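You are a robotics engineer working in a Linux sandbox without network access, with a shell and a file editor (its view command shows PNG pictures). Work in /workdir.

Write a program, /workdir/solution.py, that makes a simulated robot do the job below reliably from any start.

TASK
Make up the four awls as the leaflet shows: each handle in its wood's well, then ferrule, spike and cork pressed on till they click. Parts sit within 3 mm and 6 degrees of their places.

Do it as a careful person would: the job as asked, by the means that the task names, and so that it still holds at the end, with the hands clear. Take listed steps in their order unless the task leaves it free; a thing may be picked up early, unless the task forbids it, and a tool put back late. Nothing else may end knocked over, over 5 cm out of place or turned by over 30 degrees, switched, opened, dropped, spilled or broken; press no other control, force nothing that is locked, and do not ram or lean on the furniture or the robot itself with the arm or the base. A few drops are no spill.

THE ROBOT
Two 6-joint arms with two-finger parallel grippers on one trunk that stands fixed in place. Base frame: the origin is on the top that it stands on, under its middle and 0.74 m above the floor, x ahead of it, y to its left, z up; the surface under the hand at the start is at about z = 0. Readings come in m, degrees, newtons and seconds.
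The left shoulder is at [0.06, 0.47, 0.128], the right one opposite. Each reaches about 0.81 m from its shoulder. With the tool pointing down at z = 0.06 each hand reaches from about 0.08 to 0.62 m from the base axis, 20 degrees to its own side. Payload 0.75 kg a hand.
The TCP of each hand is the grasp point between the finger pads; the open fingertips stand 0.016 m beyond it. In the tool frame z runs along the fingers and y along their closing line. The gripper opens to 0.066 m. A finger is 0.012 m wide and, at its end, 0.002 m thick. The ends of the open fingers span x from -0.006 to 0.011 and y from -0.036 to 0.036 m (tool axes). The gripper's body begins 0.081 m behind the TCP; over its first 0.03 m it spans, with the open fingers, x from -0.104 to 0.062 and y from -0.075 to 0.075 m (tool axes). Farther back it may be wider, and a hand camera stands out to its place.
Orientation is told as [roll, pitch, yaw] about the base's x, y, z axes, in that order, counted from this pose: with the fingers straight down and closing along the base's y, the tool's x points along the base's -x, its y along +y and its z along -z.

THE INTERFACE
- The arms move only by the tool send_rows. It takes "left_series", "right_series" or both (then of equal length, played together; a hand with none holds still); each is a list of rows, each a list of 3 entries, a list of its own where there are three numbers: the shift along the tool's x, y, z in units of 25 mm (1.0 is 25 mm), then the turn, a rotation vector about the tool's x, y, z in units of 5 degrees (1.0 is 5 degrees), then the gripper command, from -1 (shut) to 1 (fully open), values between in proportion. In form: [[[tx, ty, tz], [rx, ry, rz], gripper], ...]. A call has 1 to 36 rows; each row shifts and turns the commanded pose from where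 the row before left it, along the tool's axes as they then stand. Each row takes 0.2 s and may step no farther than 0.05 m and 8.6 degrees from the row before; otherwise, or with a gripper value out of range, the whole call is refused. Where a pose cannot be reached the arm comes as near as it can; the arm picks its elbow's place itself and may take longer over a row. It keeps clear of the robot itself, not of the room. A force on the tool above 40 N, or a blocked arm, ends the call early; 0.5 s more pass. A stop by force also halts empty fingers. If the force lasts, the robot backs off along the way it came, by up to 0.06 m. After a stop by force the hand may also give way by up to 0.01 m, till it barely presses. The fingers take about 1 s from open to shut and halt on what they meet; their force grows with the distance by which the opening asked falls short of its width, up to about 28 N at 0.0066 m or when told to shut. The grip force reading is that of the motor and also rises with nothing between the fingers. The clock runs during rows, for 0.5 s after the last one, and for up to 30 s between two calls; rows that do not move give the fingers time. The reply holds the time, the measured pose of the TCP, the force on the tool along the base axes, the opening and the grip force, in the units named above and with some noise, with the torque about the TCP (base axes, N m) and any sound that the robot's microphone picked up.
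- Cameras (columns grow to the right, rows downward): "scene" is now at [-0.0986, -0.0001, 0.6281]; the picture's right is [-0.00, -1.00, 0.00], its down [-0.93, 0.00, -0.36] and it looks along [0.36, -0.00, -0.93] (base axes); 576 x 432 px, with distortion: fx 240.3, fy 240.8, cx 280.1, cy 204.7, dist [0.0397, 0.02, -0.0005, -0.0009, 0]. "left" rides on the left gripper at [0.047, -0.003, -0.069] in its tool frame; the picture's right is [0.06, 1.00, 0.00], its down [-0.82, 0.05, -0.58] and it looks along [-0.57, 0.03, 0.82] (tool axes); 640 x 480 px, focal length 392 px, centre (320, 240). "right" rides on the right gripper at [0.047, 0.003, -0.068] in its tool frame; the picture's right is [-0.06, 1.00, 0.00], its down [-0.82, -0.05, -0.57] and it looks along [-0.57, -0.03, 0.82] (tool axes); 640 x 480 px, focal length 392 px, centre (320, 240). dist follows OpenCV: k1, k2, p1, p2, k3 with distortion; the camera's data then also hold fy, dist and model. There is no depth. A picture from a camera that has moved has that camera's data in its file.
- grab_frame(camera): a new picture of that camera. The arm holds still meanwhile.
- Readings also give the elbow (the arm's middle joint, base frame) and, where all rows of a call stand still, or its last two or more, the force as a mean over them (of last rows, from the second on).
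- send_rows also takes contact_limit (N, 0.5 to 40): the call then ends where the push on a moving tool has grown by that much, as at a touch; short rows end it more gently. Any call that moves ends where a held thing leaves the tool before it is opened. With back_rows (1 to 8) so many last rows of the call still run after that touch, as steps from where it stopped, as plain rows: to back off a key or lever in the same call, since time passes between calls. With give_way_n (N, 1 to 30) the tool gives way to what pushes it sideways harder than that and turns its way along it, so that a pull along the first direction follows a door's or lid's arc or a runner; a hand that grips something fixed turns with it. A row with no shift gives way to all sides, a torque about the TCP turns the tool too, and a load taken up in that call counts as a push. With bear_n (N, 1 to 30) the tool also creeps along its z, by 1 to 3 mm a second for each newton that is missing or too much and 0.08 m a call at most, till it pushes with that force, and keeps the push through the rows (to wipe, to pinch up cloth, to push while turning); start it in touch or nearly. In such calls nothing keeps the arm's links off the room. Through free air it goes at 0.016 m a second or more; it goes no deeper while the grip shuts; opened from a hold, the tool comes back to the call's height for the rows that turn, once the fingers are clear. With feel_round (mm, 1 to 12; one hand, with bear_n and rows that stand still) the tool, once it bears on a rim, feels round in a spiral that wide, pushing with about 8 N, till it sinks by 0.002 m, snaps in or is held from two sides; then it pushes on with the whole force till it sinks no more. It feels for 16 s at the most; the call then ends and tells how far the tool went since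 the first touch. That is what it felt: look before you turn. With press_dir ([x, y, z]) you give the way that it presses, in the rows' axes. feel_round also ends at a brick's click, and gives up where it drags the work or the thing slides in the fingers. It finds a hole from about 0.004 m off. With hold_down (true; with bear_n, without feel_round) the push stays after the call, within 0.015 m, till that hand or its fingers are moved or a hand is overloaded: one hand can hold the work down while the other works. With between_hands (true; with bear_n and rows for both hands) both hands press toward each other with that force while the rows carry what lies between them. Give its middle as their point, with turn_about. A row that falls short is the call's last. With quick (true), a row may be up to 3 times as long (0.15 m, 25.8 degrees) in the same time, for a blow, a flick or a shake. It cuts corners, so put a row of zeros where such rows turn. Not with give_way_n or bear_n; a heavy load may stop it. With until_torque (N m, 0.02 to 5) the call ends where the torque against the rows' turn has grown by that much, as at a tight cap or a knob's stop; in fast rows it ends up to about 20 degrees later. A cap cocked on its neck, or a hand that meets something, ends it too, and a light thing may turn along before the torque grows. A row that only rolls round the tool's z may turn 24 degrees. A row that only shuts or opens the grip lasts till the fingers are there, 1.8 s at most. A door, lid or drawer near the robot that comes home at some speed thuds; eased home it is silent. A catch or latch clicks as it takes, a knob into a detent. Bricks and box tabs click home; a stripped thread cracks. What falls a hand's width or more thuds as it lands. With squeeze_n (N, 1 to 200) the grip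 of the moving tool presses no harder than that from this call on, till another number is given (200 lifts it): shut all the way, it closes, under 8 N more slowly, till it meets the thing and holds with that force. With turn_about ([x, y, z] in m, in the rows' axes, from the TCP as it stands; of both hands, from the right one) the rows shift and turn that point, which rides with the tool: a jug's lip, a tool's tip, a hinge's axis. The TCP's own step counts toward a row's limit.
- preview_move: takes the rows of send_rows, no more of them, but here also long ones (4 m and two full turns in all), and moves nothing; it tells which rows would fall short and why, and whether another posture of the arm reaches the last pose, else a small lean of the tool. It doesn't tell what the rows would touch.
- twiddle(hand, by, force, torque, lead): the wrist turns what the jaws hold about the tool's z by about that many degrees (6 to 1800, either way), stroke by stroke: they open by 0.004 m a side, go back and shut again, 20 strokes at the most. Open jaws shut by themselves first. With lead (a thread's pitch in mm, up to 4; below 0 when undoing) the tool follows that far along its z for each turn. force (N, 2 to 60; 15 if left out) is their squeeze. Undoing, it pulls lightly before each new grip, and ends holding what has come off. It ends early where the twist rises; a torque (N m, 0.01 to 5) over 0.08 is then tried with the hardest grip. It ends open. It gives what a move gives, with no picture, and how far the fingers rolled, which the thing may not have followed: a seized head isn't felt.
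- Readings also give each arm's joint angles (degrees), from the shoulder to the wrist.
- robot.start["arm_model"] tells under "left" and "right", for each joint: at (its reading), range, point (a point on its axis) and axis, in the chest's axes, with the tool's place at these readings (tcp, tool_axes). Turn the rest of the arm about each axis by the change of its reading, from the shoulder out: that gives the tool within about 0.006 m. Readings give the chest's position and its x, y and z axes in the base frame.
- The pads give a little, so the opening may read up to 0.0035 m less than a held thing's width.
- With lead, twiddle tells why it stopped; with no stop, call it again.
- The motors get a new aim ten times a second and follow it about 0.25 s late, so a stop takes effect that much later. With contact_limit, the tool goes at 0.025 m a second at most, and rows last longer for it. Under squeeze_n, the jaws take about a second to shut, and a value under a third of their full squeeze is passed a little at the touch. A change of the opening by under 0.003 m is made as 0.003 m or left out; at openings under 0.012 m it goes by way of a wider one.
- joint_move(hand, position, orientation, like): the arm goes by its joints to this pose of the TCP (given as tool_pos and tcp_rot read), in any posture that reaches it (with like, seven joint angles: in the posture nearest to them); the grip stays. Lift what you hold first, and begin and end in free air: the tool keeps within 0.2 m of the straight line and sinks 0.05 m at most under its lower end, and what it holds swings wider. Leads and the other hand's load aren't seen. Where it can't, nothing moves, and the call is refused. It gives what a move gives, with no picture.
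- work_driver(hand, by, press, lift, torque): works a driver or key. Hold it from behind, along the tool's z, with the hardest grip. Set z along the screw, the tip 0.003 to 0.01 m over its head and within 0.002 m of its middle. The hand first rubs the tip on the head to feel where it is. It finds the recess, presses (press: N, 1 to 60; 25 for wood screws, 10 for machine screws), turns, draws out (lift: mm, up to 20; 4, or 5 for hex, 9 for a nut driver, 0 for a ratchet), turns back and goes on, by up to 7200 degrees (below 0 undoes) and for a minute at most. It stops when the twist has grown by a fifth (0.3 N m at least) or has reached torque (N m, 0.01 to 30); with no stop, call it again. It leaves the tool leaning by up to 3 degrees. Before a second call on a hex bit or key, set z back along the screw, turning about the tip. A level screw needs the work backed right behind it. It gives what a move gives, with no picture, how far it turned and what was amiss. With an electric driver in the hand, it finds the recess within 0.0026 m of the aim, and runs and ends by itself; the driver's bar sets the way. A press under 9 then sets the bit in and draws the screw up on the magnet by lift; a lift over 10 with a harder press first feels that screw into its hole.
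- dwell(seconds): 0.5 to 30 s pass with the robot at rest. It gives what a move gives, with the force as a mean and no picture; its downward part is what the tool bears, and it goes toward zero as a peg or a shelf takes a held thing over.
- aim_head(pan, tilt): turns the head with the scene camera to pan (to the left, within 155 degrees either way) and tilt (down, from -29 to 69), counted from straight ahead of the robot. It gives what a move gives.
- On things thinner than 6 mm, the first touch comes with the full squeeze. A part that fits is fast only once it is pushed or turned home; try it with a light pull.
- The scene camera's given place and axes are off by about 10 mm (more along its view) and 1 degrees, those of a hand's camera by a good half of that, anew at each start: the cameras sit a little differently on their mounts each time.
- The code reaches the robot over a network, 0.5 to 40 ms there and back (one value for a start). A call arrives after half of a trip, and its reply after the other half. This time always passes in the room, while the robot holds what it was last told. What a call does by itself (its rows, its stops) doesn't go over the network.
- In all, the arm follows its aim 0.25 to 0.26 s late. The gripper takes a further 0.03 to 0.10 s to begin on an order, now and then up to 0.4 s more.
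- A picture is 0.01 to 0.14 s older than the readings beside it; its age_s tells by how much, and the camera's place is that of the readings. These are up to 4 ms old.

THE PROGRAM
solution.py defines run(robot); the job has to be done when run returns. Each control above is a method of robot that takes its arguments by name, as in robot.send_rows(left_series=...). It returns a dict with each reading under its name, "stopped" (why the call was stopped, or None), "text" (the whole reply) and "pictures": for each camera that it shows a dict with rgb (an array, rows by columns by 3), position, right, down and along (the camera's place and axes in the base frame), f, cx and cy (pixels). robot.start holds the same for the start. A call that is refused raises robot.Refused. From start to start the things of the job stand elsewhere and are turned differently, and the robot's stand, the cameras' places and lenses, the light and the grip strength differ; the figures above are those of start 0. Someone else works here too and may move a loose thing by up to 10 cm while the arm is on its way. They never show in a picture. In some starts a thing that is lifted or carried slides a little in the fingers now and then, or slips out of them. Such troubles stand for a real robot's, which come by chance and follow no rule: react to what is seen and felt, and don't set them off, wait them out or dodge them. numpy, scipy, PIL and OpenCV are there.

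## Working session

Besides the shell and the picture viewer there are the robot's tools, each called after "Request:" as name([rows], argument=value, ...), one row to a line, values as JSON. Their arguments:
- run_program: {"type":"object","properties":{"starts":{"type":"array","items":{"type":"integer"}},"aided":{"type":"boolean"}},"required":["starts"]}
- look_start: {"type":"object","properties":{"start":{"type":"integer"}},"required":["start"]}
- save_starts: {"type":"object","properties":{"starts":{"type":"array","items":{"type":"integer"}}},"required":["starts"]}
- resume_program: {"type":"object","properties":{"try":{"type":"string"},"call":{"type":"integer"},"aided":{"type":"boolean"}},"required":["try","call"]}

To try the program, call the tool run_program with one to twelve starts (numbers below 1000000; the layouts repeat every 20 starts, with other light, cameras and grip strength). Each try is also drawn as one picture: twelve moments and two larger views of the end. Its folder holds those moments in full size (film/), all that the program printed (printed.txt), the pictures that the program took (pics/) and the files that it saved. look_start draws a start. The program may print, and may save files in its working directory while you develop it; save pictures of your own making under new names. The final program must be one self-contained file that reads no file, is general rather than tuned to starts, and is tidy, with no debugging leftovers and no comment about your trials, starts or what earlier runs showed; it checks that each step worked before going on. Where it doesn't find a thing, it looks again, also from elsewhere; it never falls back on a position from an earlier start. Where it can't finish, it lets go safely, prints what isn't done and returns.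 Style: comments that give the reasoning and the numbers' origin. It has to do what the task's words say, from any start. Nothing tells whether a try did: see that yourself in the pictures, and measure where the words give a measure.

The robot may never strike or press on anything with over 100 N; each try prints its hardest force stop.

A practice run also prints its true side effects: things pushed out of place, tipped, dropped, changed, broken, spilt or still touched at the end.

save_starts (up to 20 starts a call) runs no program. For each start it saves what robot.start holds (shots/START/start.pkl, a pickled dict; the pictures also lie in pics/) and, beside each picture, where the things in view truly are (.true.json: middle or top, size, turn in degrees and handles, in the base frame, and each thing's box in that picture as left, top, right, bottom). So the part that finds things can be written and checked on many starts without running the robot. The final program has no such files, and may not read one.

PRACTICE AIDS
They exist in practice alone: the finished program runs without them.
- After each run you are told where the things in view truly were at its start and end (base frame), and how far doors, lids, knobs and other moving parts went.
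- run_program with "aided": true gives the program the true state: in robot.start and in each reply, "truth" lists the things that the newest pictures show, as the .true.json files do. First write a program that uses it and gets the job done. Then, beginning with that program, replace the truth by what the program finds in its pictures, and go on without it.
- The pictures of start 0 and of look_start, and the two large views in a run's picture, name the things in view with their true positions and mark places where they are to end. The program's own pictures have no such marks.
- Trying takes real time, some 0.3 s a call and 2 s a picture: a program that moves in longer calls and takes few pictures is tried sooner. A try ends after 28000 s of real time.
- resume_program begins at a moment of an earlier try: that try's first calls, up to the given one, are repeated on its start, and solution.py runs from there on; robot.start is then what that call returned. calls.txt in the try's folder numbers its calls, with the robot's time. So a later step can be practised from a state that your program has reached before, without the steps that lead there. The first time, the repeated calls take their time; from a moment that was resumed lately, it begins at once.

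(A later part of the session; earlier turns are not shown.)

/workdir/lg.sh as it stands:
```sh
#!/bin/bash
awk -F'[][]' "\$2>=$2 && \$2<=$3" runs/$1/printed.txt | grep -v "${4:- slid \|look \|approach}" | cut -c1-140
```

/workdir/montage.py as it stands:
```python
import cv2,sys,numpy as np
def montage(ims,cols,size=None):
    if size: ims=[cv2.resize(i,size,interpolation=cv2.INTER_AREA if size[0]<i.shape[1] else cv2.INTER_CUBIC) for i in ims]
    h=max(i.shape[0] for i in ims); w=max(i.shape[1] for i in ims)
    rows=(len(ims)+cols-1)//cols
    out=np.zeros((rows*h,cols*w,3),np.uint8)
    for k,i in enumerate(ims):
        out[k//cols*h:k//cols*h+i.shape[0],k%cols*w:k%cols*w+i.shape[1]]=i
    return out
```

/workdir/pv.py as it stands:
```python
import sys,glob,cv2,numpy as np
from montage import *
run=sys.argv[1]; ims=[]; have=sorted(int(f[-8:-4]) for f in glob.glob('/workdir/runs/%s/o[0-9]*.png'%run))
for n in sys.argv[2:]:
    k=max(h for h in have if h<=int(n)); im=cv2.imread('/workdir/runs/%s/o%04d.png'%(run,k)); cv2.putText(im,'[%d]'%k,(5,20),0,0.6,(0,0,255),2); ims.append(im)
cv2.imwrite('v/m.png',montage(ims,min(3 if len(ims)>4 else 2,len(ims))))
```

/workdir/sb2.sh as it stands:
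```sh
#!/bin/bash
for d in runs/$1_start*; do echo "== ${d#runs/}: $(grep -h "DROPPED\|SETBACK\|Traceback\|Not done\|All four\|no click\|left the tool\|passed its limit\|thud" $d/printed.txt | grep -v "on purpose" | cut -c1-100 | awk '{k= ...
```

Request:
run_program(starts=[80,81,82,83,84,85,86,87], aided=true)

```text
start 80: the program ran to its end; ended at 2000 s after 1060 calls; force stops 1, the hardest at 40 N; side effects: none; picture: runs/047_start80/film.png
truly, at the start (base frame, m): blackwood handle middle [0.153, 0.104, 0.04], turned 146.0 degrees; boxwood handle middle [0.339, 0.286, 0.04], turned 69.0 degrees; padauk handle middle [0.1, 0.201, 0.04], turned -155.0 degrees; purpleheart handle middle [0.224, 0.299, 0.04], turned 80.0 degrees; brass ferrule middle [0.456, 0.331, 0.007], turned -29.0 degrees; steel spike middle [0.394, -0.154, 0.052], turned 87.0 degrees; cork guard middle [0.25, -0.162, 0.008], turned -45.0 degrees; brass ferrule middle [0.187, 0.167, 0.007], turned -120.0 degrees; steel spike middle [0.392, -0.194, 0.052], turned 87.0 degrees; cork guard middle [0.386, -0.344, 0.008], turned 2.0 degrees; brass ferrule middle [0.223, 0.214, 0.007], turned -41.0 degrees; steel spike middle [0.391, -0.234, 0.052], turned 87.0 degrees; cork guard middle [0.088, -0.09, 0.008], turned -7.0 degrees; brass ferrule middle [0.253, -0.239, 0.007], turned 32.0 degrees; steel spike middle [0.389, -0.274, 0.052], turned 87.0 degrees; cork guard middle [0.187, 0.014, 0.008], turned 167.0 degrees
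truly, at the end (base frame, m): blackwood handle middle [0.318, 0.136, 0.05], turned -146.0 degrees; boxwood handle middle [0.318, 0.072, 0.05], turned 40.0 degrees; padauk handle middle [0.318, 0.008, 0.05], turned -85.0 degrees; purpleheart handle middle [0.318, -0.056, 0.05], turned 100.0 degrees; brass ferrule middle [0.318, 0.136, 0.083], turned 166.0 degrees; steel spike middle [0.318, 0.008, 0.112], turned 111.0 degrees; cork guard middle [0.318, 0.136, 0.153], turned -71.0 degrees; brass ferrule middle [0.318, 0.072, 0.083], turned -115.0 degrees; cork guard middle [0.318, -0.056, 0.153], turned -171.0 degrees; brass ferrule middle [0.318, 0.008, 0.083], turned -29.0 degrees; steel spike middle [0.318, 0.136, 0.112], turned -20.0 degrees; cork guard middle [0.318, 0.008, 0.153], turned -59.0 degrees; brass ferrule middle [0.318, -0.056, 0.083], turned -11.0 degrees; cork guard middle [0.318, 0.072, 0.153], turned 157.0 degrees; star knob middle [0.28, -0.57, 0.012], turned 90.0 degrees; padauk segment middle [0.275, -0.675, 0.011], turned -93.0 degrees

start 81: the program ran to its end; ended at 2654 s after 1373 calls; force stops 0; side effects: none; picture: runs/047_start81/film.png
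truly, at the start (base frame, m): blackwood handle middle [0.303, 0.178, 0.04], turned 8.0 degrees; boxwood handle middle [0.272, 0.427, 0.04], turned 12.0 degrees; padauk handle middle [0.345, 0.424, 0.04], turned -37.0 degrees; purpleheart handle middle [0.249, 0.162, 0.04], turned -71.0 degrees; brass ferrule middle [0.198, 0.368, 0.007], turned 109.0 degrees; steel spike middle [0.504, -0.147, 0.052], turned 105.0 degrees; cork guard middle [0.179, -0.186, 0.008], turned 81.0 degrees; brass ferrule middle [0.21, 0.243, 0.007], turned -88.0 degrees; steel spike middle [0.515, -0.186, 0.052], turned 105.0 degrees; cork guard middle [0.232, -0.266, 0.008], turned -30.0 degrees; brass ferrule middle [0.407, 0.339, 0.007], turned -90.0 degrees; steel spike middle [0.525, -0.225, 0.052], turned 105.0 degrees; cork guard middle [0.35, -0.106, 0.008], turned -110.0 degrees; brass ferrule middle [0.177, 0.284, 0.007], turned -147.0 degrees; steel spike middle [0.536, -0.263, 0.052], turned 105.0 degrees; cork guard middle [0.274, -0.109, 0.008], turned -7.0 degrees
truly, at the end (base frame, m): blackwood handle middle [0.368, 0.186, 0.05], turned 11.0 degrees; boxwood handle middle [0.368, 0.122, 0.05], turned 140.0 degrees; padauk handle middle [0.368, 0.058, 0.05], turned -88.0 degrees; purpleheart handle middle [0.368, -0.006, 0.05], turned -73.0 degrees; brass ferrule middle [0.368, 0.122, 0.083], turned 29.0 degrees; steel spike middle [0.368, 0.058, 0.112], turned -168.0 degrees; cork guard middle [0.173, -0.157, 0.008], turned 168.0 degrees; brass ferrule middle [0.368, 0.058, 0.083], turned -89.0 degrees; steel spike middle [0.534, -0.165, 0.03], turned 145.0 degrees; cork guard middle [0.368, 0.058, 0.153], turned -91.0 degrees; brass ferrule middle [0.368, -0.006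, 0.083], turned -125.0 degrees; cork guard middle [0.368, 0.186, 0.153], turned -89.0 degrees; brass ferrule middle [0.368, 0.186, 0.083], turned -151.0 degrees; steel spike middle [0.368, 0.186, 0.112], turned 37.0 degrees; cork guard middle [0.368, 0.122, 0.153], turned -102.0 degrees; star knob middle [0.33, -0.52, 0.012], turned 90.0 degrees

start 82: the program ran to its end; ended at 1844 s after 996 calls; force stops 0; side effects: none; picture: runs/047_start82/film.png
truly, at the start (base frame, m): blackwood handle middle [0.162, 0.32, 0.04], turned -168.0 degrees; boxwood handle middle [0.313, 0.064, 0.04], turned -12.0 degrees; padauk handle middle [0.095, 0.012, 0.04], turned -90.0 degrees; purpleheart handle middle [0.002, 0.2, 0.04], turned -27.0 degrees; brass ferrule middle [0.282, -0.105, 0.007], turned -31.0 degrees; steel spike middle [0.311, -0.225, 0.052], turned 91.0 degrees; cork guard middle [0.32, 0.008, 0.008], turned 112.0 degrees; brass ferrule middle [0.271, 0.216, 0.007], turned -88.0 degrees; steel spike middle [0.312, -0.265, 0.052], turned 91.0 degrees; cork guard middle [0.218, -0.412, 0.008], turned 157.0 degrees; brass ferrule middle [0.089, -0.072, 0.007], turned 120.0 degrees; steel spike middle [0.312, -0.305, 0.052], turned 91.0 degrees; cork guard middle [0.302, -0.167, 0.008], turned -133.0 degrees; brass ferrule middle [0.176, 0.173, 0.007], turned -180.0 degrees; steel spike middle [0.313, -0.345, 0.052], turned 91.0 degrees; cork guard middle [0.238, -0.191, 0.008], turned 171.0 degrees
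truly, at the end (base frame, m): blackwood handle middle [0.218, 0.086, 0.05], turned -175.0 degrees; boxwood handle middle [0.218, 0.022, 0.05], turned 1.0 degrees; padauk handle middle [0.218, -0.042, 0.05], turned -67.0 degrees; purpleheart handle middle [0.218, -0.106, 0.05], turned 22.0 degrees; brass ferrule middle [0.218, -0.106, 0.083], turned -140.0 degrees; steel spike middle [0.218, 0.086, 0.112], turned -78.0 degrees; cork guard middle [0.355, 0.011, 0.008], turned 2.0 degrees; brass ferrule middle [0.218, 0.086, 0.083], turned -105.0 degrees; steel spike middle [0.218, -0.042, 0.112], turned 98.0 degrees; cork guard middle [0.218, -0.106, 0.153], turned -90.0 degrees; brass ferrule middle [0.218, 0.022, 0.083], turned 124.0 degrees; steel spike middle [0.218, 0.022, 0.112], turned 138.0 degrees; cork guard middle [0.218, -0.042, 0.153], turned -20.0 degrees; brass ferrule middle [0.218, -0.042, 0.083], turned 124.0 degrees; steel spike middle [0.218, -0.106, 0.112], turned 66.0 degrees; cork guard middle [0.218, 0.022, 0.153], turned 108.0 degrees

start 83: the program ran to its end; ended at 2570 s after 1256 calls; force stops 0; side effects: none; picture: runs/047_start83/film.png
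truly, at the start (base frame, m): blackwood handle middle [0.253, 0.304, 0.04], turned -85.0 degrees; boxwood handle middle [0.363, 0.345, 0.04], turned 106.0 degrees; padauk handle middle [0.276, 0.431, 0.04], turned 152.0 degrees; purpleheart handle middle [0.335, 0.027, 0.04], turned -20.0 degrees; brass ferrule middle [0.338, 0.184, 0.007], turned -117.0 degrees; steel spike middle [0.375, -0.125, 0.052], turned 77.0 degrees; cork guard middle [0.238, -0.122, 0.008], turned -145.0 degrees; brass ferrule middle [0.333, 0.425, 0.007], turned 161.0 degrees; steel spike middle [0.366, -0.164, 0.052], turned 77.0 degrees; cork guard middle [0.129, 0.092, 0.008], turned -71.0 degrees; brass ferrule middle [0.147, -0.017, 0.007], turned 58.0 degrees; steel spike middle [0.357, -0.203, 0.052], turned 77.0 degrees; cork guard middle [0.371, -0.066, 0.008], turned -143.0 degrees; brass ferrule middle [0.029, 0.229, 0.007], turned 56.0 degrees; steel spike middle [0.348, -0.242, 0.052], turned 77.0 degrees; cork guard middle [0.179, -0.277, 0.008], turned -81.0 degrees
truly, at the end (base frame, m): blackwood handle middle [0.268, 0.186, 0.05], turned -85.0 degrees; boxwood handle middle [0.268, 0.122, 0.05], turned 92.0 degrees; padauk handle middle [0.268, 0.058, 0.05], turned 104.0 degrees; purpleheart handle middle [0.274, -0.027, 0.048], turned -1.0 degrees; brass ferrule middle [0.296, 0.151, 0.039], turned -45.0 degrees; steel spike middle [0.418, -0.1, 0.002], turned -136.0 degrees; cork guard middle [0.268, 0.186, 0.153], turned -5.0 degrees; brass ferrule middle [0.268, 0.186, 0.083], turned 117.0 degrees; steel spike middle [0.268, 0.058, 0.112], turned 100.0 degrees; cork guard middle [0.268, 0.058, 0.153], turned -39.0 degrees; brass ferrule middle [0.268, 0.058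, 0.083], turned -21.0 degrees; steel spike middle [0.268, 0.122, 0.112], turned 71.0 degrees; cork guard middle [0.371, -0.066, 0.008], turned -143.0 degrees; brass ferrule middle [0.268, 0.122, 0.083], turned 42.0 degrees; steel spike middle [0.268, 0.186, 0.112], turned 81.0 degrees; cork guard middle [0.268, 0.122, 0.153], turned -76.0 degrees

start 84: the program ran to its end; ended at 787 s after 428 calls; force stops 0; side effects: none; picture: runs/047_start84/film.png
truly, at the start (base frame, m): blackwood handle middle [0.371, 0.37, 0.04], turned 41.0 degrees; boxwood handle middle [0.172, 0.138, 0.04], turned 85.0 degrees; padauk handle middle [0.015, 0.144, 0.04], turned -132.0 degrees; purpleheart handle middle [0.295, 0.307, 0.04], turned 160.0 degrees; brass ferrule middle [0.377, 0.074, 0.007], turned 132.0 degrees; steel spike middle [0.227, -0.166, 0.052], turned 83.0 degrees; cork guard middle [0.039, -0.21, 0.008], turned -43.0 degrees; brass ferrule middle [0.178, -0.029, 0.007], turned -111.0 degrees; steel spike middle [0.222, -0.205, 0.052], turned 83.0 degrees; cork guard middle [0.282, -0.123, 0.008], turned 177.0 degrees; brass ferrule middle [0.311, 0.367, 0.007], turned -20.0 degrees; steel spike middle [0.217, -0.245, 0.052], turned 83.0 degrees; cork guard middle [0.383, 0.121, 0.008], turned 107.0 degrees; brass ferrule middle [0.134, 0.286, 0.007], turned 88.0 degrees; steel spike middle [0.212, -0.285, 0.052], turned 83.0 degrees; cork guard middle [0.349, -0.043, 0.008], turned 133.0 degrees
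truly, at the end (base frame, m): blackwood handle middle [0.37, 0.369, 0.04], turned 59.0 degrees; boxwood handle middle [0.176, 0.13, 0.04], turned 87.0 degrees; padauk handle middle [0.015, 0.143, 0.04], turned -132.0 degrees; purpleheart handle middle [0.295, 0.306, 0.04], turned 176.0 degrees; brass ferrule middle [0.377, 0.074, 0.007], turned 132.0 degrees; steel spike middle [0.227, -0.166, 0.052], turned 83.0 degrees; cork guard middle [0.039, -0.21, 0.008], turned -43.0 degrees; brass ferrule middle [0.178, -0.029, 0.007], turned -111.0 degrees; steel spike middle [0.222, -0.205, 0.052], turned 83.0 degrees; cork guard middle [0.282, -0.123, 0.008], turned 177.0 degrees; brass ferrule middle [0.311, 0.367, 0.007], turned -20.0 degrees; steel spike middle [0.217, -0.245, 0.052], turned 83.0 degrees; cork guard middle [0.383, 0.121, 0.008], turned 107.0 degrees; brass ferrule middle [0.134, 0.286, 0.007], turned 88.0 degrees; steel spike middle [0.212, -0.285, 0.052], turned 83.0 degrees; cork guard middle [0.349, -0.043, 0.008], turned 133.0 degrees

start 85: the program ran to its end; ended at 3156 s after 1542 calls; force stops 0; side effects: none; picture: runs/047_start85/film.png
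truly, at the start (base frame, m): blackwood handle middle [0.187, 0.273, 0.04], turned -124.0 degrees; boxwood handle middle [0.231, 0.01, 0.04], turned -136.0 degrees; padauk handle middle [0.446, 0.432, 0.04], turned 145.0 degrees; purpleheart handle middle [0.393, 0.293, 0.04], turned -149.0 degrees; brass ferrule middle [0.464, 0.246, 0.007], turned 140.0 degrees; steel spike middle [0.417, -0.28, 0.052], turned 93.0 degrees; cork guard middle [0.11, -0.152, 0.008], turned -109.0 degrees; brass ferrule middle [0.363, 0.225, 0.007], turned -56.0 degrees; steel spike middle [0.419, -0.32, 0.052], turned 93.0 degrees; cork guard middle [0.482, -0.086, 0.008], turned -27.0 degrees; brass ferrule middle [0.278, 0.127, 0.007], turned -18.0 degrees; steel spike middle [0.421, -0.36, 0.052], turned 93.0 degrees; cork guard middle [0.316, -0.2, 0.008], turned 135.0 degrees; brass ferrule middle [0.438, 0.03, 0.007], turned 92.0 degrees; steel spike middle [0.422, -0.4, 0.052], turned 93.0 degrees; cork guard middle [0.263, -0.257, 0.008], turned 74.0 degrees
truly, at the end (base frame, m): blackwood handle middle [0.368, 0.086, 0.05], turned -115.0 degrees; boxwood handle middle [0.368, 0.022, 0.05], turned -121.0 degrees; padauk handle middle [0.368, -0.042, 0.05], turned 91.0 degrees; purpleheart handle middle [0.368, -0.106, 0.05], turned -150.0 degrees; brass ferrule middle [0.368, -0.042, 0.083], turned -29.0 degrees; steel spike middle [0.368, -0.042, 0.112], turned 106.0 degrees; cork guard middle [0.368, -0.042, 0.153], turned -170.0 degrees; brass ferrule middle [0.368, 0.086, 0.083], turned -63.0 degrees; steel spike middle [0.368, -0.106, 0.112], turned -55.0 degrees; cork guard middle [0.513, -0.042, 0.008], turned -72.0 degrees; brass ferrule middle [0.368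, -0.106, 0.083], turned -33.0 degrees; steel spike middle [0.368, 0.022, 0.112], turned 102.0 degrees; cork guard middle [0.368, 0.022, 0.153], turned -66.0 degrees; brass ferrule middle [0.368, 0.022, 0.083], turned 116.0 degrees; steel spike middle [0.368, 0.086, 0.112], turned 111.0 degrees; cork guard middle [0.368, -0.106, 0.153], turned -78.0 degrees

start 86: the program ran to its end; ended at 2335 s after 1203 calls; force stops 2, the hardest at 40 N; side effects: none; picture: runs/047_start86/film.png
truly, at the start (base frame, m): blackwood handle middle [0.443, 0.298, 0.04], turned 68.0 degrees; boxwood handle middle [0.36, -0.116, 0.04], turned 103.0 degrees; padauk handle middle [0.085, 0.029, 0.04], turned 83.0 degrees; purpleheart handle middle [0.164, 0.342, 0.04], turned 113.0 degrees; brass ferrule middle [0.182, 0.234, 0.007], turned 158.0 degrees; steel spike middle [0.211, -0.251, 0.052], turned 69.0 degrees; cork guard middle [0.31, 0.034, 0.008], turned 71.0 degrees; brass ferrule middle [0.118, 0.193, 0.007], turned -156.0 degrees; steel spike middle [0.197, -0.288, 0.052], turned 69.0 degrees; cork guard middle [0.174, -0.091, 0.008], turned -62.0 degrees; brass ferrule middle [0.181, 0.167, 0.007], turned 115.0 degrees; steel spike middle [0.183, -0.326, 0.052], turned 69.0 degrees; cork guard middle [0.141, -0.136, 0.008], turned -108.0 degrees; brass ferrule middle [0.351, 0.117, 0.007], turned 46.0 degrees; steel spike middle [0.169, -0.363, 0.052], turned 69.0 degrees; cork guard middle [0.349, -0.174, 0.008], turned -73.0 degrees
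truly, at the end (base frame, m): blackwood handle middle [0.268, 0.086, 0.05], turned 37.0 degrees; boxwood handle middle [0.268, 0.022, 0.05], turned 171.0 degrees; padauk handle middle [0.268, -0.042, 0.05], turned 111.0 degrees; purpleheart handle middle [0.268, -0.106, 0.05], turned -122.0 degrees; brass ferrule middle [0.268, -0.042, 0.083], turned 150.0 degrees; steel spike middle [0.268, 0.086, 0.112], turned -151.0 degrees; cork guard middle [0.268, 0.086, 0.153], turned -150.0 degrees; brass ferrule middle [0.268, -0.106, 0.083], turned -97.0 degrees; steel spike middle [0.268, -0.106, 0.112], turned -36.0 degrees; cork guard middle [0.268, -0.042, 0.153], turned -33.0 degrees; brass ferrule middle [0.268, 0.086, 0.083], turned 128.0 degrees; steel spike middle [0.268, 0.022, 0.112], turned -35.0 degrees; cork guard middle [0.268, -0.106, 0.153], turned -44.0 degrees; brass ferrule middle [0.268, 0.022, 0.083], turned 176.0 degrees; steel spike middle [0.268, -0.042, 0.112], turned 66.0 degrees; cork guard middle [0.268, 0.022, 0.153], turned -70.0 degrees

start 87: the program ran to its end; ended at 2740 s after 1425 calls; force stops 2, the hardest at 41 N; side effects: none; picture: runs/047_start87/film.png
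truly, at the start (base frame, m): blackwood handle middle [0.106, 0.21, 0.04], turned 97.0 degrees; boxwood handle middle [0.233, 0.41, 0.04], turned -36.0 degrees; padauk handle middle [0.358, 0.32, 0.04], turned -109.0 degrees; purpleheart handle middle [0.258, 0.346, 0.04], turned 37.0 degrees; brass ferrule middle [0.182, 0.078, 0.007], turned -108.0 degrees; steel spike middle [0.371, -0.07, 0.052], turned 65.0 degrees; cork guard middle [0.325, -0.313, 0.008], turned 98.0 degrees; brass ferrule middle [0.053, 0.21, 0.007], turned 64.0 degrees; steel spike middle [0.354, -0.106, 0.052], turned 65.0 degrees; cork guard middle [0.282, -0.25, 0.008], turned 30.0 degrees; brass ferrule middle [0.049, 0.064, 0.007], turned 168.0 degrees; steel spike middle [0.337, -0.143, 0.052], turned 65.0 degrees; cork guard middle [0.332, -0.001, 0.008], turned -39.0 degrees; brass ferrule middle [0.391, 0.17, 0.007], turned 4.0 degrees; steel spike middle [0.32, -0.179, 0.052], turned 65.0 degrees; cork guard middle [0.35, -0.242, 0.008], turned -141.0 degrees
truly, at the end (base frame, m): blackwood handle middle [0.268, 0.236, 0.05], turned -8.0 degrees; boxwood handle middle [0.268, 0.172, 0.05], turned 67.0 degrees; padauk handle middle [0.268, 0.108, 0.05], turned -142.0 degrees; purpleheart handle middle [0.268, 0.044, 0.05], turned 9.0 degrees; brass ferrule middle [0.268, 0.108, 0.083], turned -3.0 degrees; steel spike middle [0.268, 0.236, 0.112], turned 115.0 degrees; cork guard middle [0.268, 0.236, 0.153], turned 124.0 degrees; brass ferrule middle [0.268, 0.172, 0.083], turned -10.0 degrees; steel spike middle [0.268, 0.172, 0.112], turned -22.0 degrees; cork guard middle [0.268, 0.172, 0.153], turned -78.0 degrees; brass ferrule middle [0.268, 0.236, 0.083], turned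 142.0 degrees; cork guard middle [0.268, 0.108, 0.153], turned -99.0 degrees; brass ferrule middle [0.268, 0.044, 0.083], turned -46.0 degrees; cork guard middle [0.268, 0.044, 0.153], turned -48.0 degrees; star knob middle [0.23, -0.47, 0.012], turned 90.0 degrees; padauk segment middle [0.225, -0.575, 0.011], turned -93.0 degrees
```

```bash
cd /workdir && ./sb2.sh 047 | cut -c1-1500; ./lg.sh 047_start84 75 140 " slid \|look \|approach" | head -70
```

```text
== 047_start80: [139] DROPPED handle [223.8 298.7 127.6]; [390] DROPPED ferrule [ 241.2 -253.4   56.9]; [452] the ferrule did not click; [476] !! stopped in row 4 (right hand): the force on the tool passed its limit at 40 N (the readings; [480] the ferrule did not click; [566] DROPPED spike [ 391.6 -262.5  172.0]; [786] the cork was not seen; [898] the cork was not where it had been; [911] DROPPED cork [ 385.8 -344.7   61.6]; OK
== 047_start81: [92] !! None thud; [92] DROPPED handle [279.4 407.5 153.8]; [305] !! None thud; [305] DROPPED ferrule [170.8 288.2 102.2]; [610] DROPPED spike [ 501.6 -196.0  115.0]; [669] the spike was not seen; (x11) [945] DROPPED cork [ 182.2 -157.1   51.2]; [1202] the spike was not seen; (x3) [1291] the fingers missed the spike; [1297] the spike was not seen; [1310] the fingers missed the spike; [1317] the spike was not seen; (x4) [1345] the spike was not where it had been; [1358] the fingers missed the spike; Not done: the spike of the purpleheart awl, the cork of the purpleheart awl; 
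== 047_start82: [132] !! None thud; [132] DROPPED handle [247.9  50.6 161.0]; [429] DROPPED ferrule [104.2 -80.6  84.7]; [485] the cork was out of reach; (x6) [510] DROPPED spike [ 295.2 -361.7  142.6]; [798] DROPPED cork [ 211.8 -192.7   97.0]; [947] the cork was out of reach; (x21) Traceback (most recent call last):; (x2)
== 047_start83: [128] DROPPED handle [261.1   4.9 125.3]; [208] the handle was not seen; (x4) [277] the fingers missed the handle; [284] the handle was not seen; [303] the fingers missed the handle; [310] the handle was not seen; (x4) [407] !! None thud; [407] DROPPED ferrule [293.4 148.7 143.2]; [614] DROPPED spike [ 361.8 -108.0  116.5]; [822] DROPPED cork [ 224.7 -130.7   50.8]; [1040] the handle was not seen; (x2) [1072] the fingers missed the handle; [1079] the handle was not seen; (x7) [1176] the fingers missed the handle; [1183] the handle was not seen; Not done: the handle of the purpleheart awl, the ferrule of the purpleheart awl, the spike of the pu; 
== 047_start84: [123] the handle was not seen; (x2) [149] the fingers missed the handle; (x20) [391] the handle was not seen; [409] DROPPED handle [167.2 125.7  65.8]; Not done: the handle of the blackwood awl, the handle of the boxwood awl, the handle of the padauk a; 
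== 047_start85: [115] !! None thud; [115] DROPPED handle [369.0  37.1 179.3]; [311] !! None thud; [311] DROPPED ferrule [457.6 230.6 108.0]; [485] DROPPED cork [400.3 -57.6 133.2]; [505] the cork was gone; (x2) [658] DROPPED spike [ 420.7 -340.2  124.9]; [719] the spike was not seen; [776] the cork was not seen; Not done: the cork of the blackwood awl; 
== 047_start86: [118] !! None thud; [118] DROPPED handle [ 340.8 -104.4  146.0]; [303] DROPPED ferrule [359.9 126.6  59.2]; [422] !! stopped in row 24 (left hand): the held thing left the tool; the commanded pose is now the ; Setback: stopped in row 24 (left hand): the held thing left the tool; the commanded pose is now the ; [422] stopped in row 24 (left hand): the held thing left the tool; the commanded pose is now; [496] !! stopped in row 4 (right hand): the force on the tool passed its limit at 40 N (the readings; [500] the ferrule did not click; [525] !! stopped in row 3 (left hand): the force on the tool passed its limit at 40 N (the readings ; [529] the ferrule did not click; [645] the cork was not where it had been; (x2) [667] DROPPED cork [323.9  62.6  33.1]; [690] !! stopped in row 21 (right hand): the held thing left the tool; the commanded pose is now the; Setback: stopped in row 21 (right hand): the held thing left the tool; the commanded pose is now the; [690] stopped in row 21 (right hand): the held thing left the tool; the commanded pose is no; [801] DROPPED spike [ 258.1 -133.5  215.7]; OK
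== 047_start87: [81] !! stopped in row 7 (left hand): the held thing left the tool; the commanded pose is now the me; Setback: stopped in row 7 (left hand): the held thing left the tool; the commanded pose is now the m; [81] stopped in row 7 (left hand): the held thing left the tool; the commanded pose is now t; [166] DROPPED handle [ 96.0 212.7 107.1]; [241] !! stopped in row 11 (left hand): the held thing left the tool; the commanded pose is now the ; Setback: stopped in row 11 (left hand): the held thing left the tool; the commanded pose is now the ; [241] stopped in row 11 (left hand): the held thing left the tool; the commanded pose is now; [388] DROPPED ferrule [ 46.4 211.3  57.7]; [445] !! stopped in row 3 (left hand): the force on the tool passed its limit at 40 N (the readings ; [449] the ferrule did not click; [472] !! stopped in row 3 (left hand): the force on the tool passed its limit at 41 N (the readings ; [476] the ferrule did not click; [730] DROPPED spike [ 303.9 -189.9  121.4]; [807] the spike was not seen; (x4) [965] the spike was gone; [977] the spike was not seen; (x3) [1041] the spike was gone; [1064] the spike was not seen; [1073] the spike was gone; [1112] DROPPED cork [ 166.2 -104.9   53.9]; [1274] the spike was not seen; OK
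[75] cal right 6 -68.00 30.00 0.26 [ 0.5  0.4  0.2 -0.1 -0.1  0.0]
[78] cal right 7 30.00 0.00 0.22 [-0.1  0.1  0.3  0.0 -0.0 -0.1]
[78] woods ['BLACKWOOD', 'BOXWOOD', 'PADAUK', 'PURPLEHEART'] rack [260.8  87.9  32.1   0.9] leaflet [157.5   7.6 -32.2]
[81] new cork None [  36.2 -215.2    8.1] -3.00 [ 0.9  1.0  0.9 99.0  0.8]
[81] new cork None [343.4 -43.3   8.1] -3.00 [  0.9   1.0   0.9 109.0   0.7]
[81] new cork None [ 278.1 -124.3    8.1] -3.00 [  0.9   1.0   1.0 108.0   0.9]
[81] new ferrule None [172.9 -32.0   7.0] 90.00 [  0.8   1.0   0.9 114.0   0.8]
[85] new handle PURPLEHEART [290.0 312.1  42.7] 90.00 [  1.0   1.0   0.9 188.0   0.7]
[85] new handle BLACKWOOD [363.6 373.8  42.7] 90.00 [  0.8   1.0   0.9 207.0   0.8]
[85] new ferrule None [379.7 133.1   7.0] 90.00 [ 0.8  0.8  0.7 42.0  0.6]
[85] new ferrule None [136.1 289.1   7.0] 90.00 [  0.9   1.0   0.8 105.0   0.6]
[85] new ferrule None [305.6 370.2   7.0] 90.00 [  0.9   1.0   0.9 109.0   0.8]
[88] forget ferrule [136.1 289.1   7.0]
[88] new handle PADAUK [ 11.0 139.4  42.7] 90.00 [  1.0   1.0   0.9 238.0   0.7]
[88] new ferrule None [126.3 279.8   7.0] 90.00 [  0.8   1.0   0.8 115.0   0.7]
[92] block [ 216.8 -229.7   13.2] -6.42 [  0.7   1.0   1.0 138.0   1.0]
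[96] forget ferrule [379.7 133.1   7.0]
[96] new cork None [378.5 112.0   8.1] -3.00 [  1.0   1.0   1.0 108.0   0.9]
[96] new ferrule None [374.0  64.6   7.0] 90.00 [ 1.0  1.0  0.9 99.0  0.8]
[117] new handle BOXWOOD [164.4 135.0  42.7] 90.00 [  1.0   1.0   1.0 232.0   0.8]
[117] costs [ 0.0 99.0 99.0 99.0 99.0  0.0 99.0 99.0 99.0 99.0  2.4 99.0 99.0 99.0 99.0  0.0] 4
[117] plan handle [363.6 373.8  42.7] left 0.00 0 to [259.2 183.9]
[121] see handle 0.93
[123] see handle 0.40
[123] forget handle [373.8 366.2  42.7]
[123] SETBACK the handle was not seen
[123] TRUTH unmodelled blackwood handle [371.0 370.0  40.0] 0
[129] vacancy handle [259.2 183.9  52.6] 0
[129] new handle BLACKWOOD [370.8 371.6  42.7] 90.00 [  0.8   1.0   0.9 221.0   0.7]
[129] costs [ 0.0 99.0 99.0 99.0 99.0  2.4 99.0 99.0 99.0 99.0  0.0 99.0 99.0 99.0 99.0  0.5] 4
[129] plan handle [297.2 309.2  42.7] left 0.00 0 to [262.3  -8.0]
[132] see handle 0.84
[134] see handle 0.46
[134] forget handle [296.2 302.7  42.7]
[134] SETBACK the handle was not seen
[134] TRUTH unmodelled purpleheart handle [295.0 307.0  40.0] 0
[140] new handle PURPLEHEART [290.2 311.2  42.7] 90.00 [  1.0   1.0   0.8 186.0   0.7]
[140] costs [ 2.4 99.0 99.0 99.0 99.0  0.0 99.0 99.0 99.0 99.0  0.5 99.0 99.0 99.0 99.0  0.5] 4
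[140] plan handle [164.4 135.0  42.7] left 0.01 0 to [260.3 119.9]
```

```bash
cd /workdir && ./lg.sh 047_start84 0 78 " slid " | head -30;  ./lg.sh 047_start84 117 152 "xxx" | head -60; ls runs/047_start84 | head -20; ./py pv.py 047_start84 $(ls runs/047_start84/o0*.png | head -3 | sed 's/.*o0*//; s/.png//') 121 123 146
```

```text
[14] cal left 1 -110.00 -10.00 0.22 [ 5.6 10.8 19.5  0.5 -1.6  2.6]
[17] cal left 1 -68.00 10.00 0.22 [0.0 0.0 0.0 0.0 0.0 0.0]
[20] cal left 2 -54.00 -20.00 0.22 [0.0 1.0 0.6 0.2 0.1 1.6]
[23] cal left 2 -26.00 10.00 0.22 [0.0 0.0 0.0 0.0 0.0 0.0]
[26] cal left 3 30.00 -30.00 0.22 [-4.6 -3.5  0.2  0.8  0.1  1.3]
[29] cal left 3 30.00 10.00 0.22 [0.0 0.0 0.0 0.0 0.0 0.0]
[32] cal left 3 -110.00 10.00 0.22 [0.0 0.0 0.0 0.0 0.0 0.0]
[35] cal left 3 -54.00 30.00 0.26 [0.0 0.0 0.0 0.0 0.0 0.0]
[38] cal left 3 -68.00 30.00 0.26 [0.0 0.0 0.0 0.0 0.0 0.0]
[41] cal left 4 -110.00 -30.00 0.22 [ 4.6 -1.0  0.0 -0.5 -0.4  1.0]
[44] cal left 4 -26.00 -10.00 0.22 [0.0 0.0 0.0 0.0 0.0 0.0]
[47] cal left 4 -96.00 10.00 0.22 [0.0 0.0 0.0 0.0 0.0 0.0]
[50] cal left 4 -110.00 30.00 0.26 [0.0 0.0 0.0 0.0 0.0 0.0]
[53] cal left 5 -68.00 -10.00 0.22 [-4.1  0.4  0.2  0.5  0.3 -0.7]
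[60] cal right 1 -110.00 10.00 0.22 [-1.4  5.4 -7.2 -1.9 -4.7  0.1]
[63] cal right 2 -68.00 10.00 0.22 [-1.4 -0.8  0.2 -0.2 -0.3 -0.5]
[66] cal right 3 -26.00 0.00 0.22 [-0.4 -0.2  1.2  0.1  0.1  0.0]
[69] cal right 4 30.00 -30.00 0.22 [ 0.1  0.4  0.6 -0.0 -0.0 -0.0]
[72] cal right 5 -110.00 30.00 0.26 [-0.5  0.2 -0.6 -0.1 -0.1  0.3]
[75] cal right 6 -68.00 30.00 0.26 [ 0.5  0.4  0.2 -0.1 -0.1  0.0]
[78] cal right 7 30.00 0.00 0.22 [-0.1  0.1  0.3  0.0 -0.0 -0.1]
[78] woods ['BLACKWOOD', 'BOXWOOD', 'PADAUK', 'PURPLEHEART'] rack [260.8  87.9  32.1   0.9] leaflet [157.5   7.6 -32.2]
[117] look right True [ 0.1  0.3 -0.5 -0.2  0.1  0.0]
[117] new handle BOXWOOD [164.4 135.0  42.7] 90.00 [  1.0   1.0   1.0 232.0   0.8]
[117] costs [ 0.0 99.0 99.0 99.0 99.0  0.0 99.0 99.0 99.0 99.0  2.4 99.0 99.0 99.0 99.0  0.0] 4
[117] plan handle [363.6 373.8  42.7] left 0.00 0 to [259.2 183.9]
[121] look left False [0.0 0.0 0.0 0.0 0.0 0.0]
[121] see handle 0.93
[121] approach handle True [10.0 -7.3  0.0  0.0  0.0  0.0]
[122] slid [-0.2  0.6 -0.2 -0.1  0.1  0.2] [ 1.7  0.3  0.1 -1.2  0.8 -0.3] [ -0.2   8.7   2.1   0.1 -10.9  -0.3]
[123] look left False [0.0 0.0 0.0 0.0 0.0 0.0]
[123] see handle 0.40
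[123] forget handle [373.8 366.2  42.7]
[123] SETBACK the handle was not seen
[123] TRUTH unmodelled blackwood handle [371.0 370.0  40.0] 0
[124] slid [-0.3  0.7  0.6  0.0 -0.1 -0.2] [ 0.5 -1.7  0.7  0.7  0.3  2.0] [ 0.0 -2.5 -5.2 -0.0  7.7  0.1]
[129] look left False [0.0 0.0 0.0 0.0 0.0 0.0]
[129] vacancy handle [259.2 183.9  52.6] 0
[129] new handle BLACKWOOD [370.8 371.6  42.7] 90.00 [  0.8   1.0   0.9 221.0   0.7]
[129] costs [ 0.0 99.0 99.0 99.0 99.0  2.4 99.0 99.0 99.0 99.0  0.0 99.0 99.0 99.0 99.0  0.5] 4
[129] plan handle [297.2 309.2  42.7] left 0.00 0 to [262.3  -8.0]
[132] look left False [0.0 0.0 0.0 0.0 0.0 0.0]
[132] see handle 0.84
[132] approach handle True [-1.3 -6.3  0.0  0.0  0.0  0.0]
[133] slid [ 0.7  0.6  0.3 -0.0 -0.0  0.5] [ 1.8 -0.2 -0.3 -0.1 -0.0 -3.2] [ -0.6   7.6   4.3   0.0 -12.0  -0.6]
[134] look left False [0.0 0.0 0.0 0.0 0.0 0.0]
[134] see handle 0.46
[134] forget handle [296.2 302.7  42.7]
[134] SETBACK the handle was not seen
[134] TRUTH unmodelled purpleheart handle [295.0 307.0  40.0] 0
[135] slid [-1.1  1.2 -1.0  0.0  0.0  0.1] [ 0.9 -2.1  4.2 -0.2 -1.7  0.4] [ 0.0 -2.7 -5.4 -0.0  8.1  0.1]
[140] look left False [0.0 0.0 0.0 0.0 0.0 0.0]
[140] new handle PURPLEHEART [290.2 311.2  42.7] 90.00 [  1.0   1.0   0.8 186.0   0.7]
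[140] costs [ 2.4 99.0 99.0 99.0 99.0  0.0 99.0 99.0 99.0 99.0  0.5 99.0 99.0 99.0 99.0  0.5] 4
[140] plan handle [164.4 135.0  42.7] left 0.01 0 to [260.3 119.9]
[143] look left False [0.0 0.0 0.0 0.0 0.0 0.0]
[143]   slid spike block 0.64 0.96
[143] see handle 0.97
[143] approach handle True [ 2.3 -3.2  0.0  0.0  0.0  0.0]
[144] slid [-0.0 -0.1  0.3  0.1  0.1  0.3] [ 0.1  0.4 -1.1 -0.3  1.4 -3.1] [ -0.2   7.1   2.8   0.0 -10.2  -0.4]
[145] look left False [0.0 0.0 0.0 0.0 0.0 0.0]
[145] see handle 0.91
[145] approach handle False [ 0.1 -1.8  0.0  0.0  0.0  0.0]
[146] slid [ 0.3 -0.2  0.1 -0.0 -0.0  0.3] [ 0.4  0.1 -0.3 -0.1 -0.3 -2.9] [-0.3  4.1  0.8  0.0 -4.9 -0.0]
[146] trim [-0.2  0.2 -0.1]
[147] grip handle 20.20
[149] slid [ 0.2  0.8 -1.1  0.0  0.1 -0.1] [ 1.3 -0.1  2.4 -1.0 -1.7  2.6] [ 0.4 -7.2 -2.7 -0.0  9.9  0.5]
[149] SETBACK the fingers missed the handle
[150] slid [ 0.3  1.6 -1.0  0.1  0.1  0.2] [ 1.5 -1.4  3.5 -0.3 -0.9 -0.1] [ 0.0 -1.8 -5.8 -0.0  7.6  0.1]
[152] costs [ 2.4 99.0 99.0 99.0 99.0  0.5 99.0 99.0 99.0 99.0  0.5 99.0 99.0 99.0 99.0  0.5] 4
[152] plan handle [290.2 311.2  42.7] left 0.48 0 to [262.3  -8.0]
calls.txt
checks.pkl
film
film.png
log.pkl
o0011.png
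o0014.png
o0017.png
o0020.png
o0023.png
o0026.png
o0029.png
o0032.png
o0035.png
o0038.png
o0041.png
o0044.png
o0047.png
o0050.png
o0053.png
```

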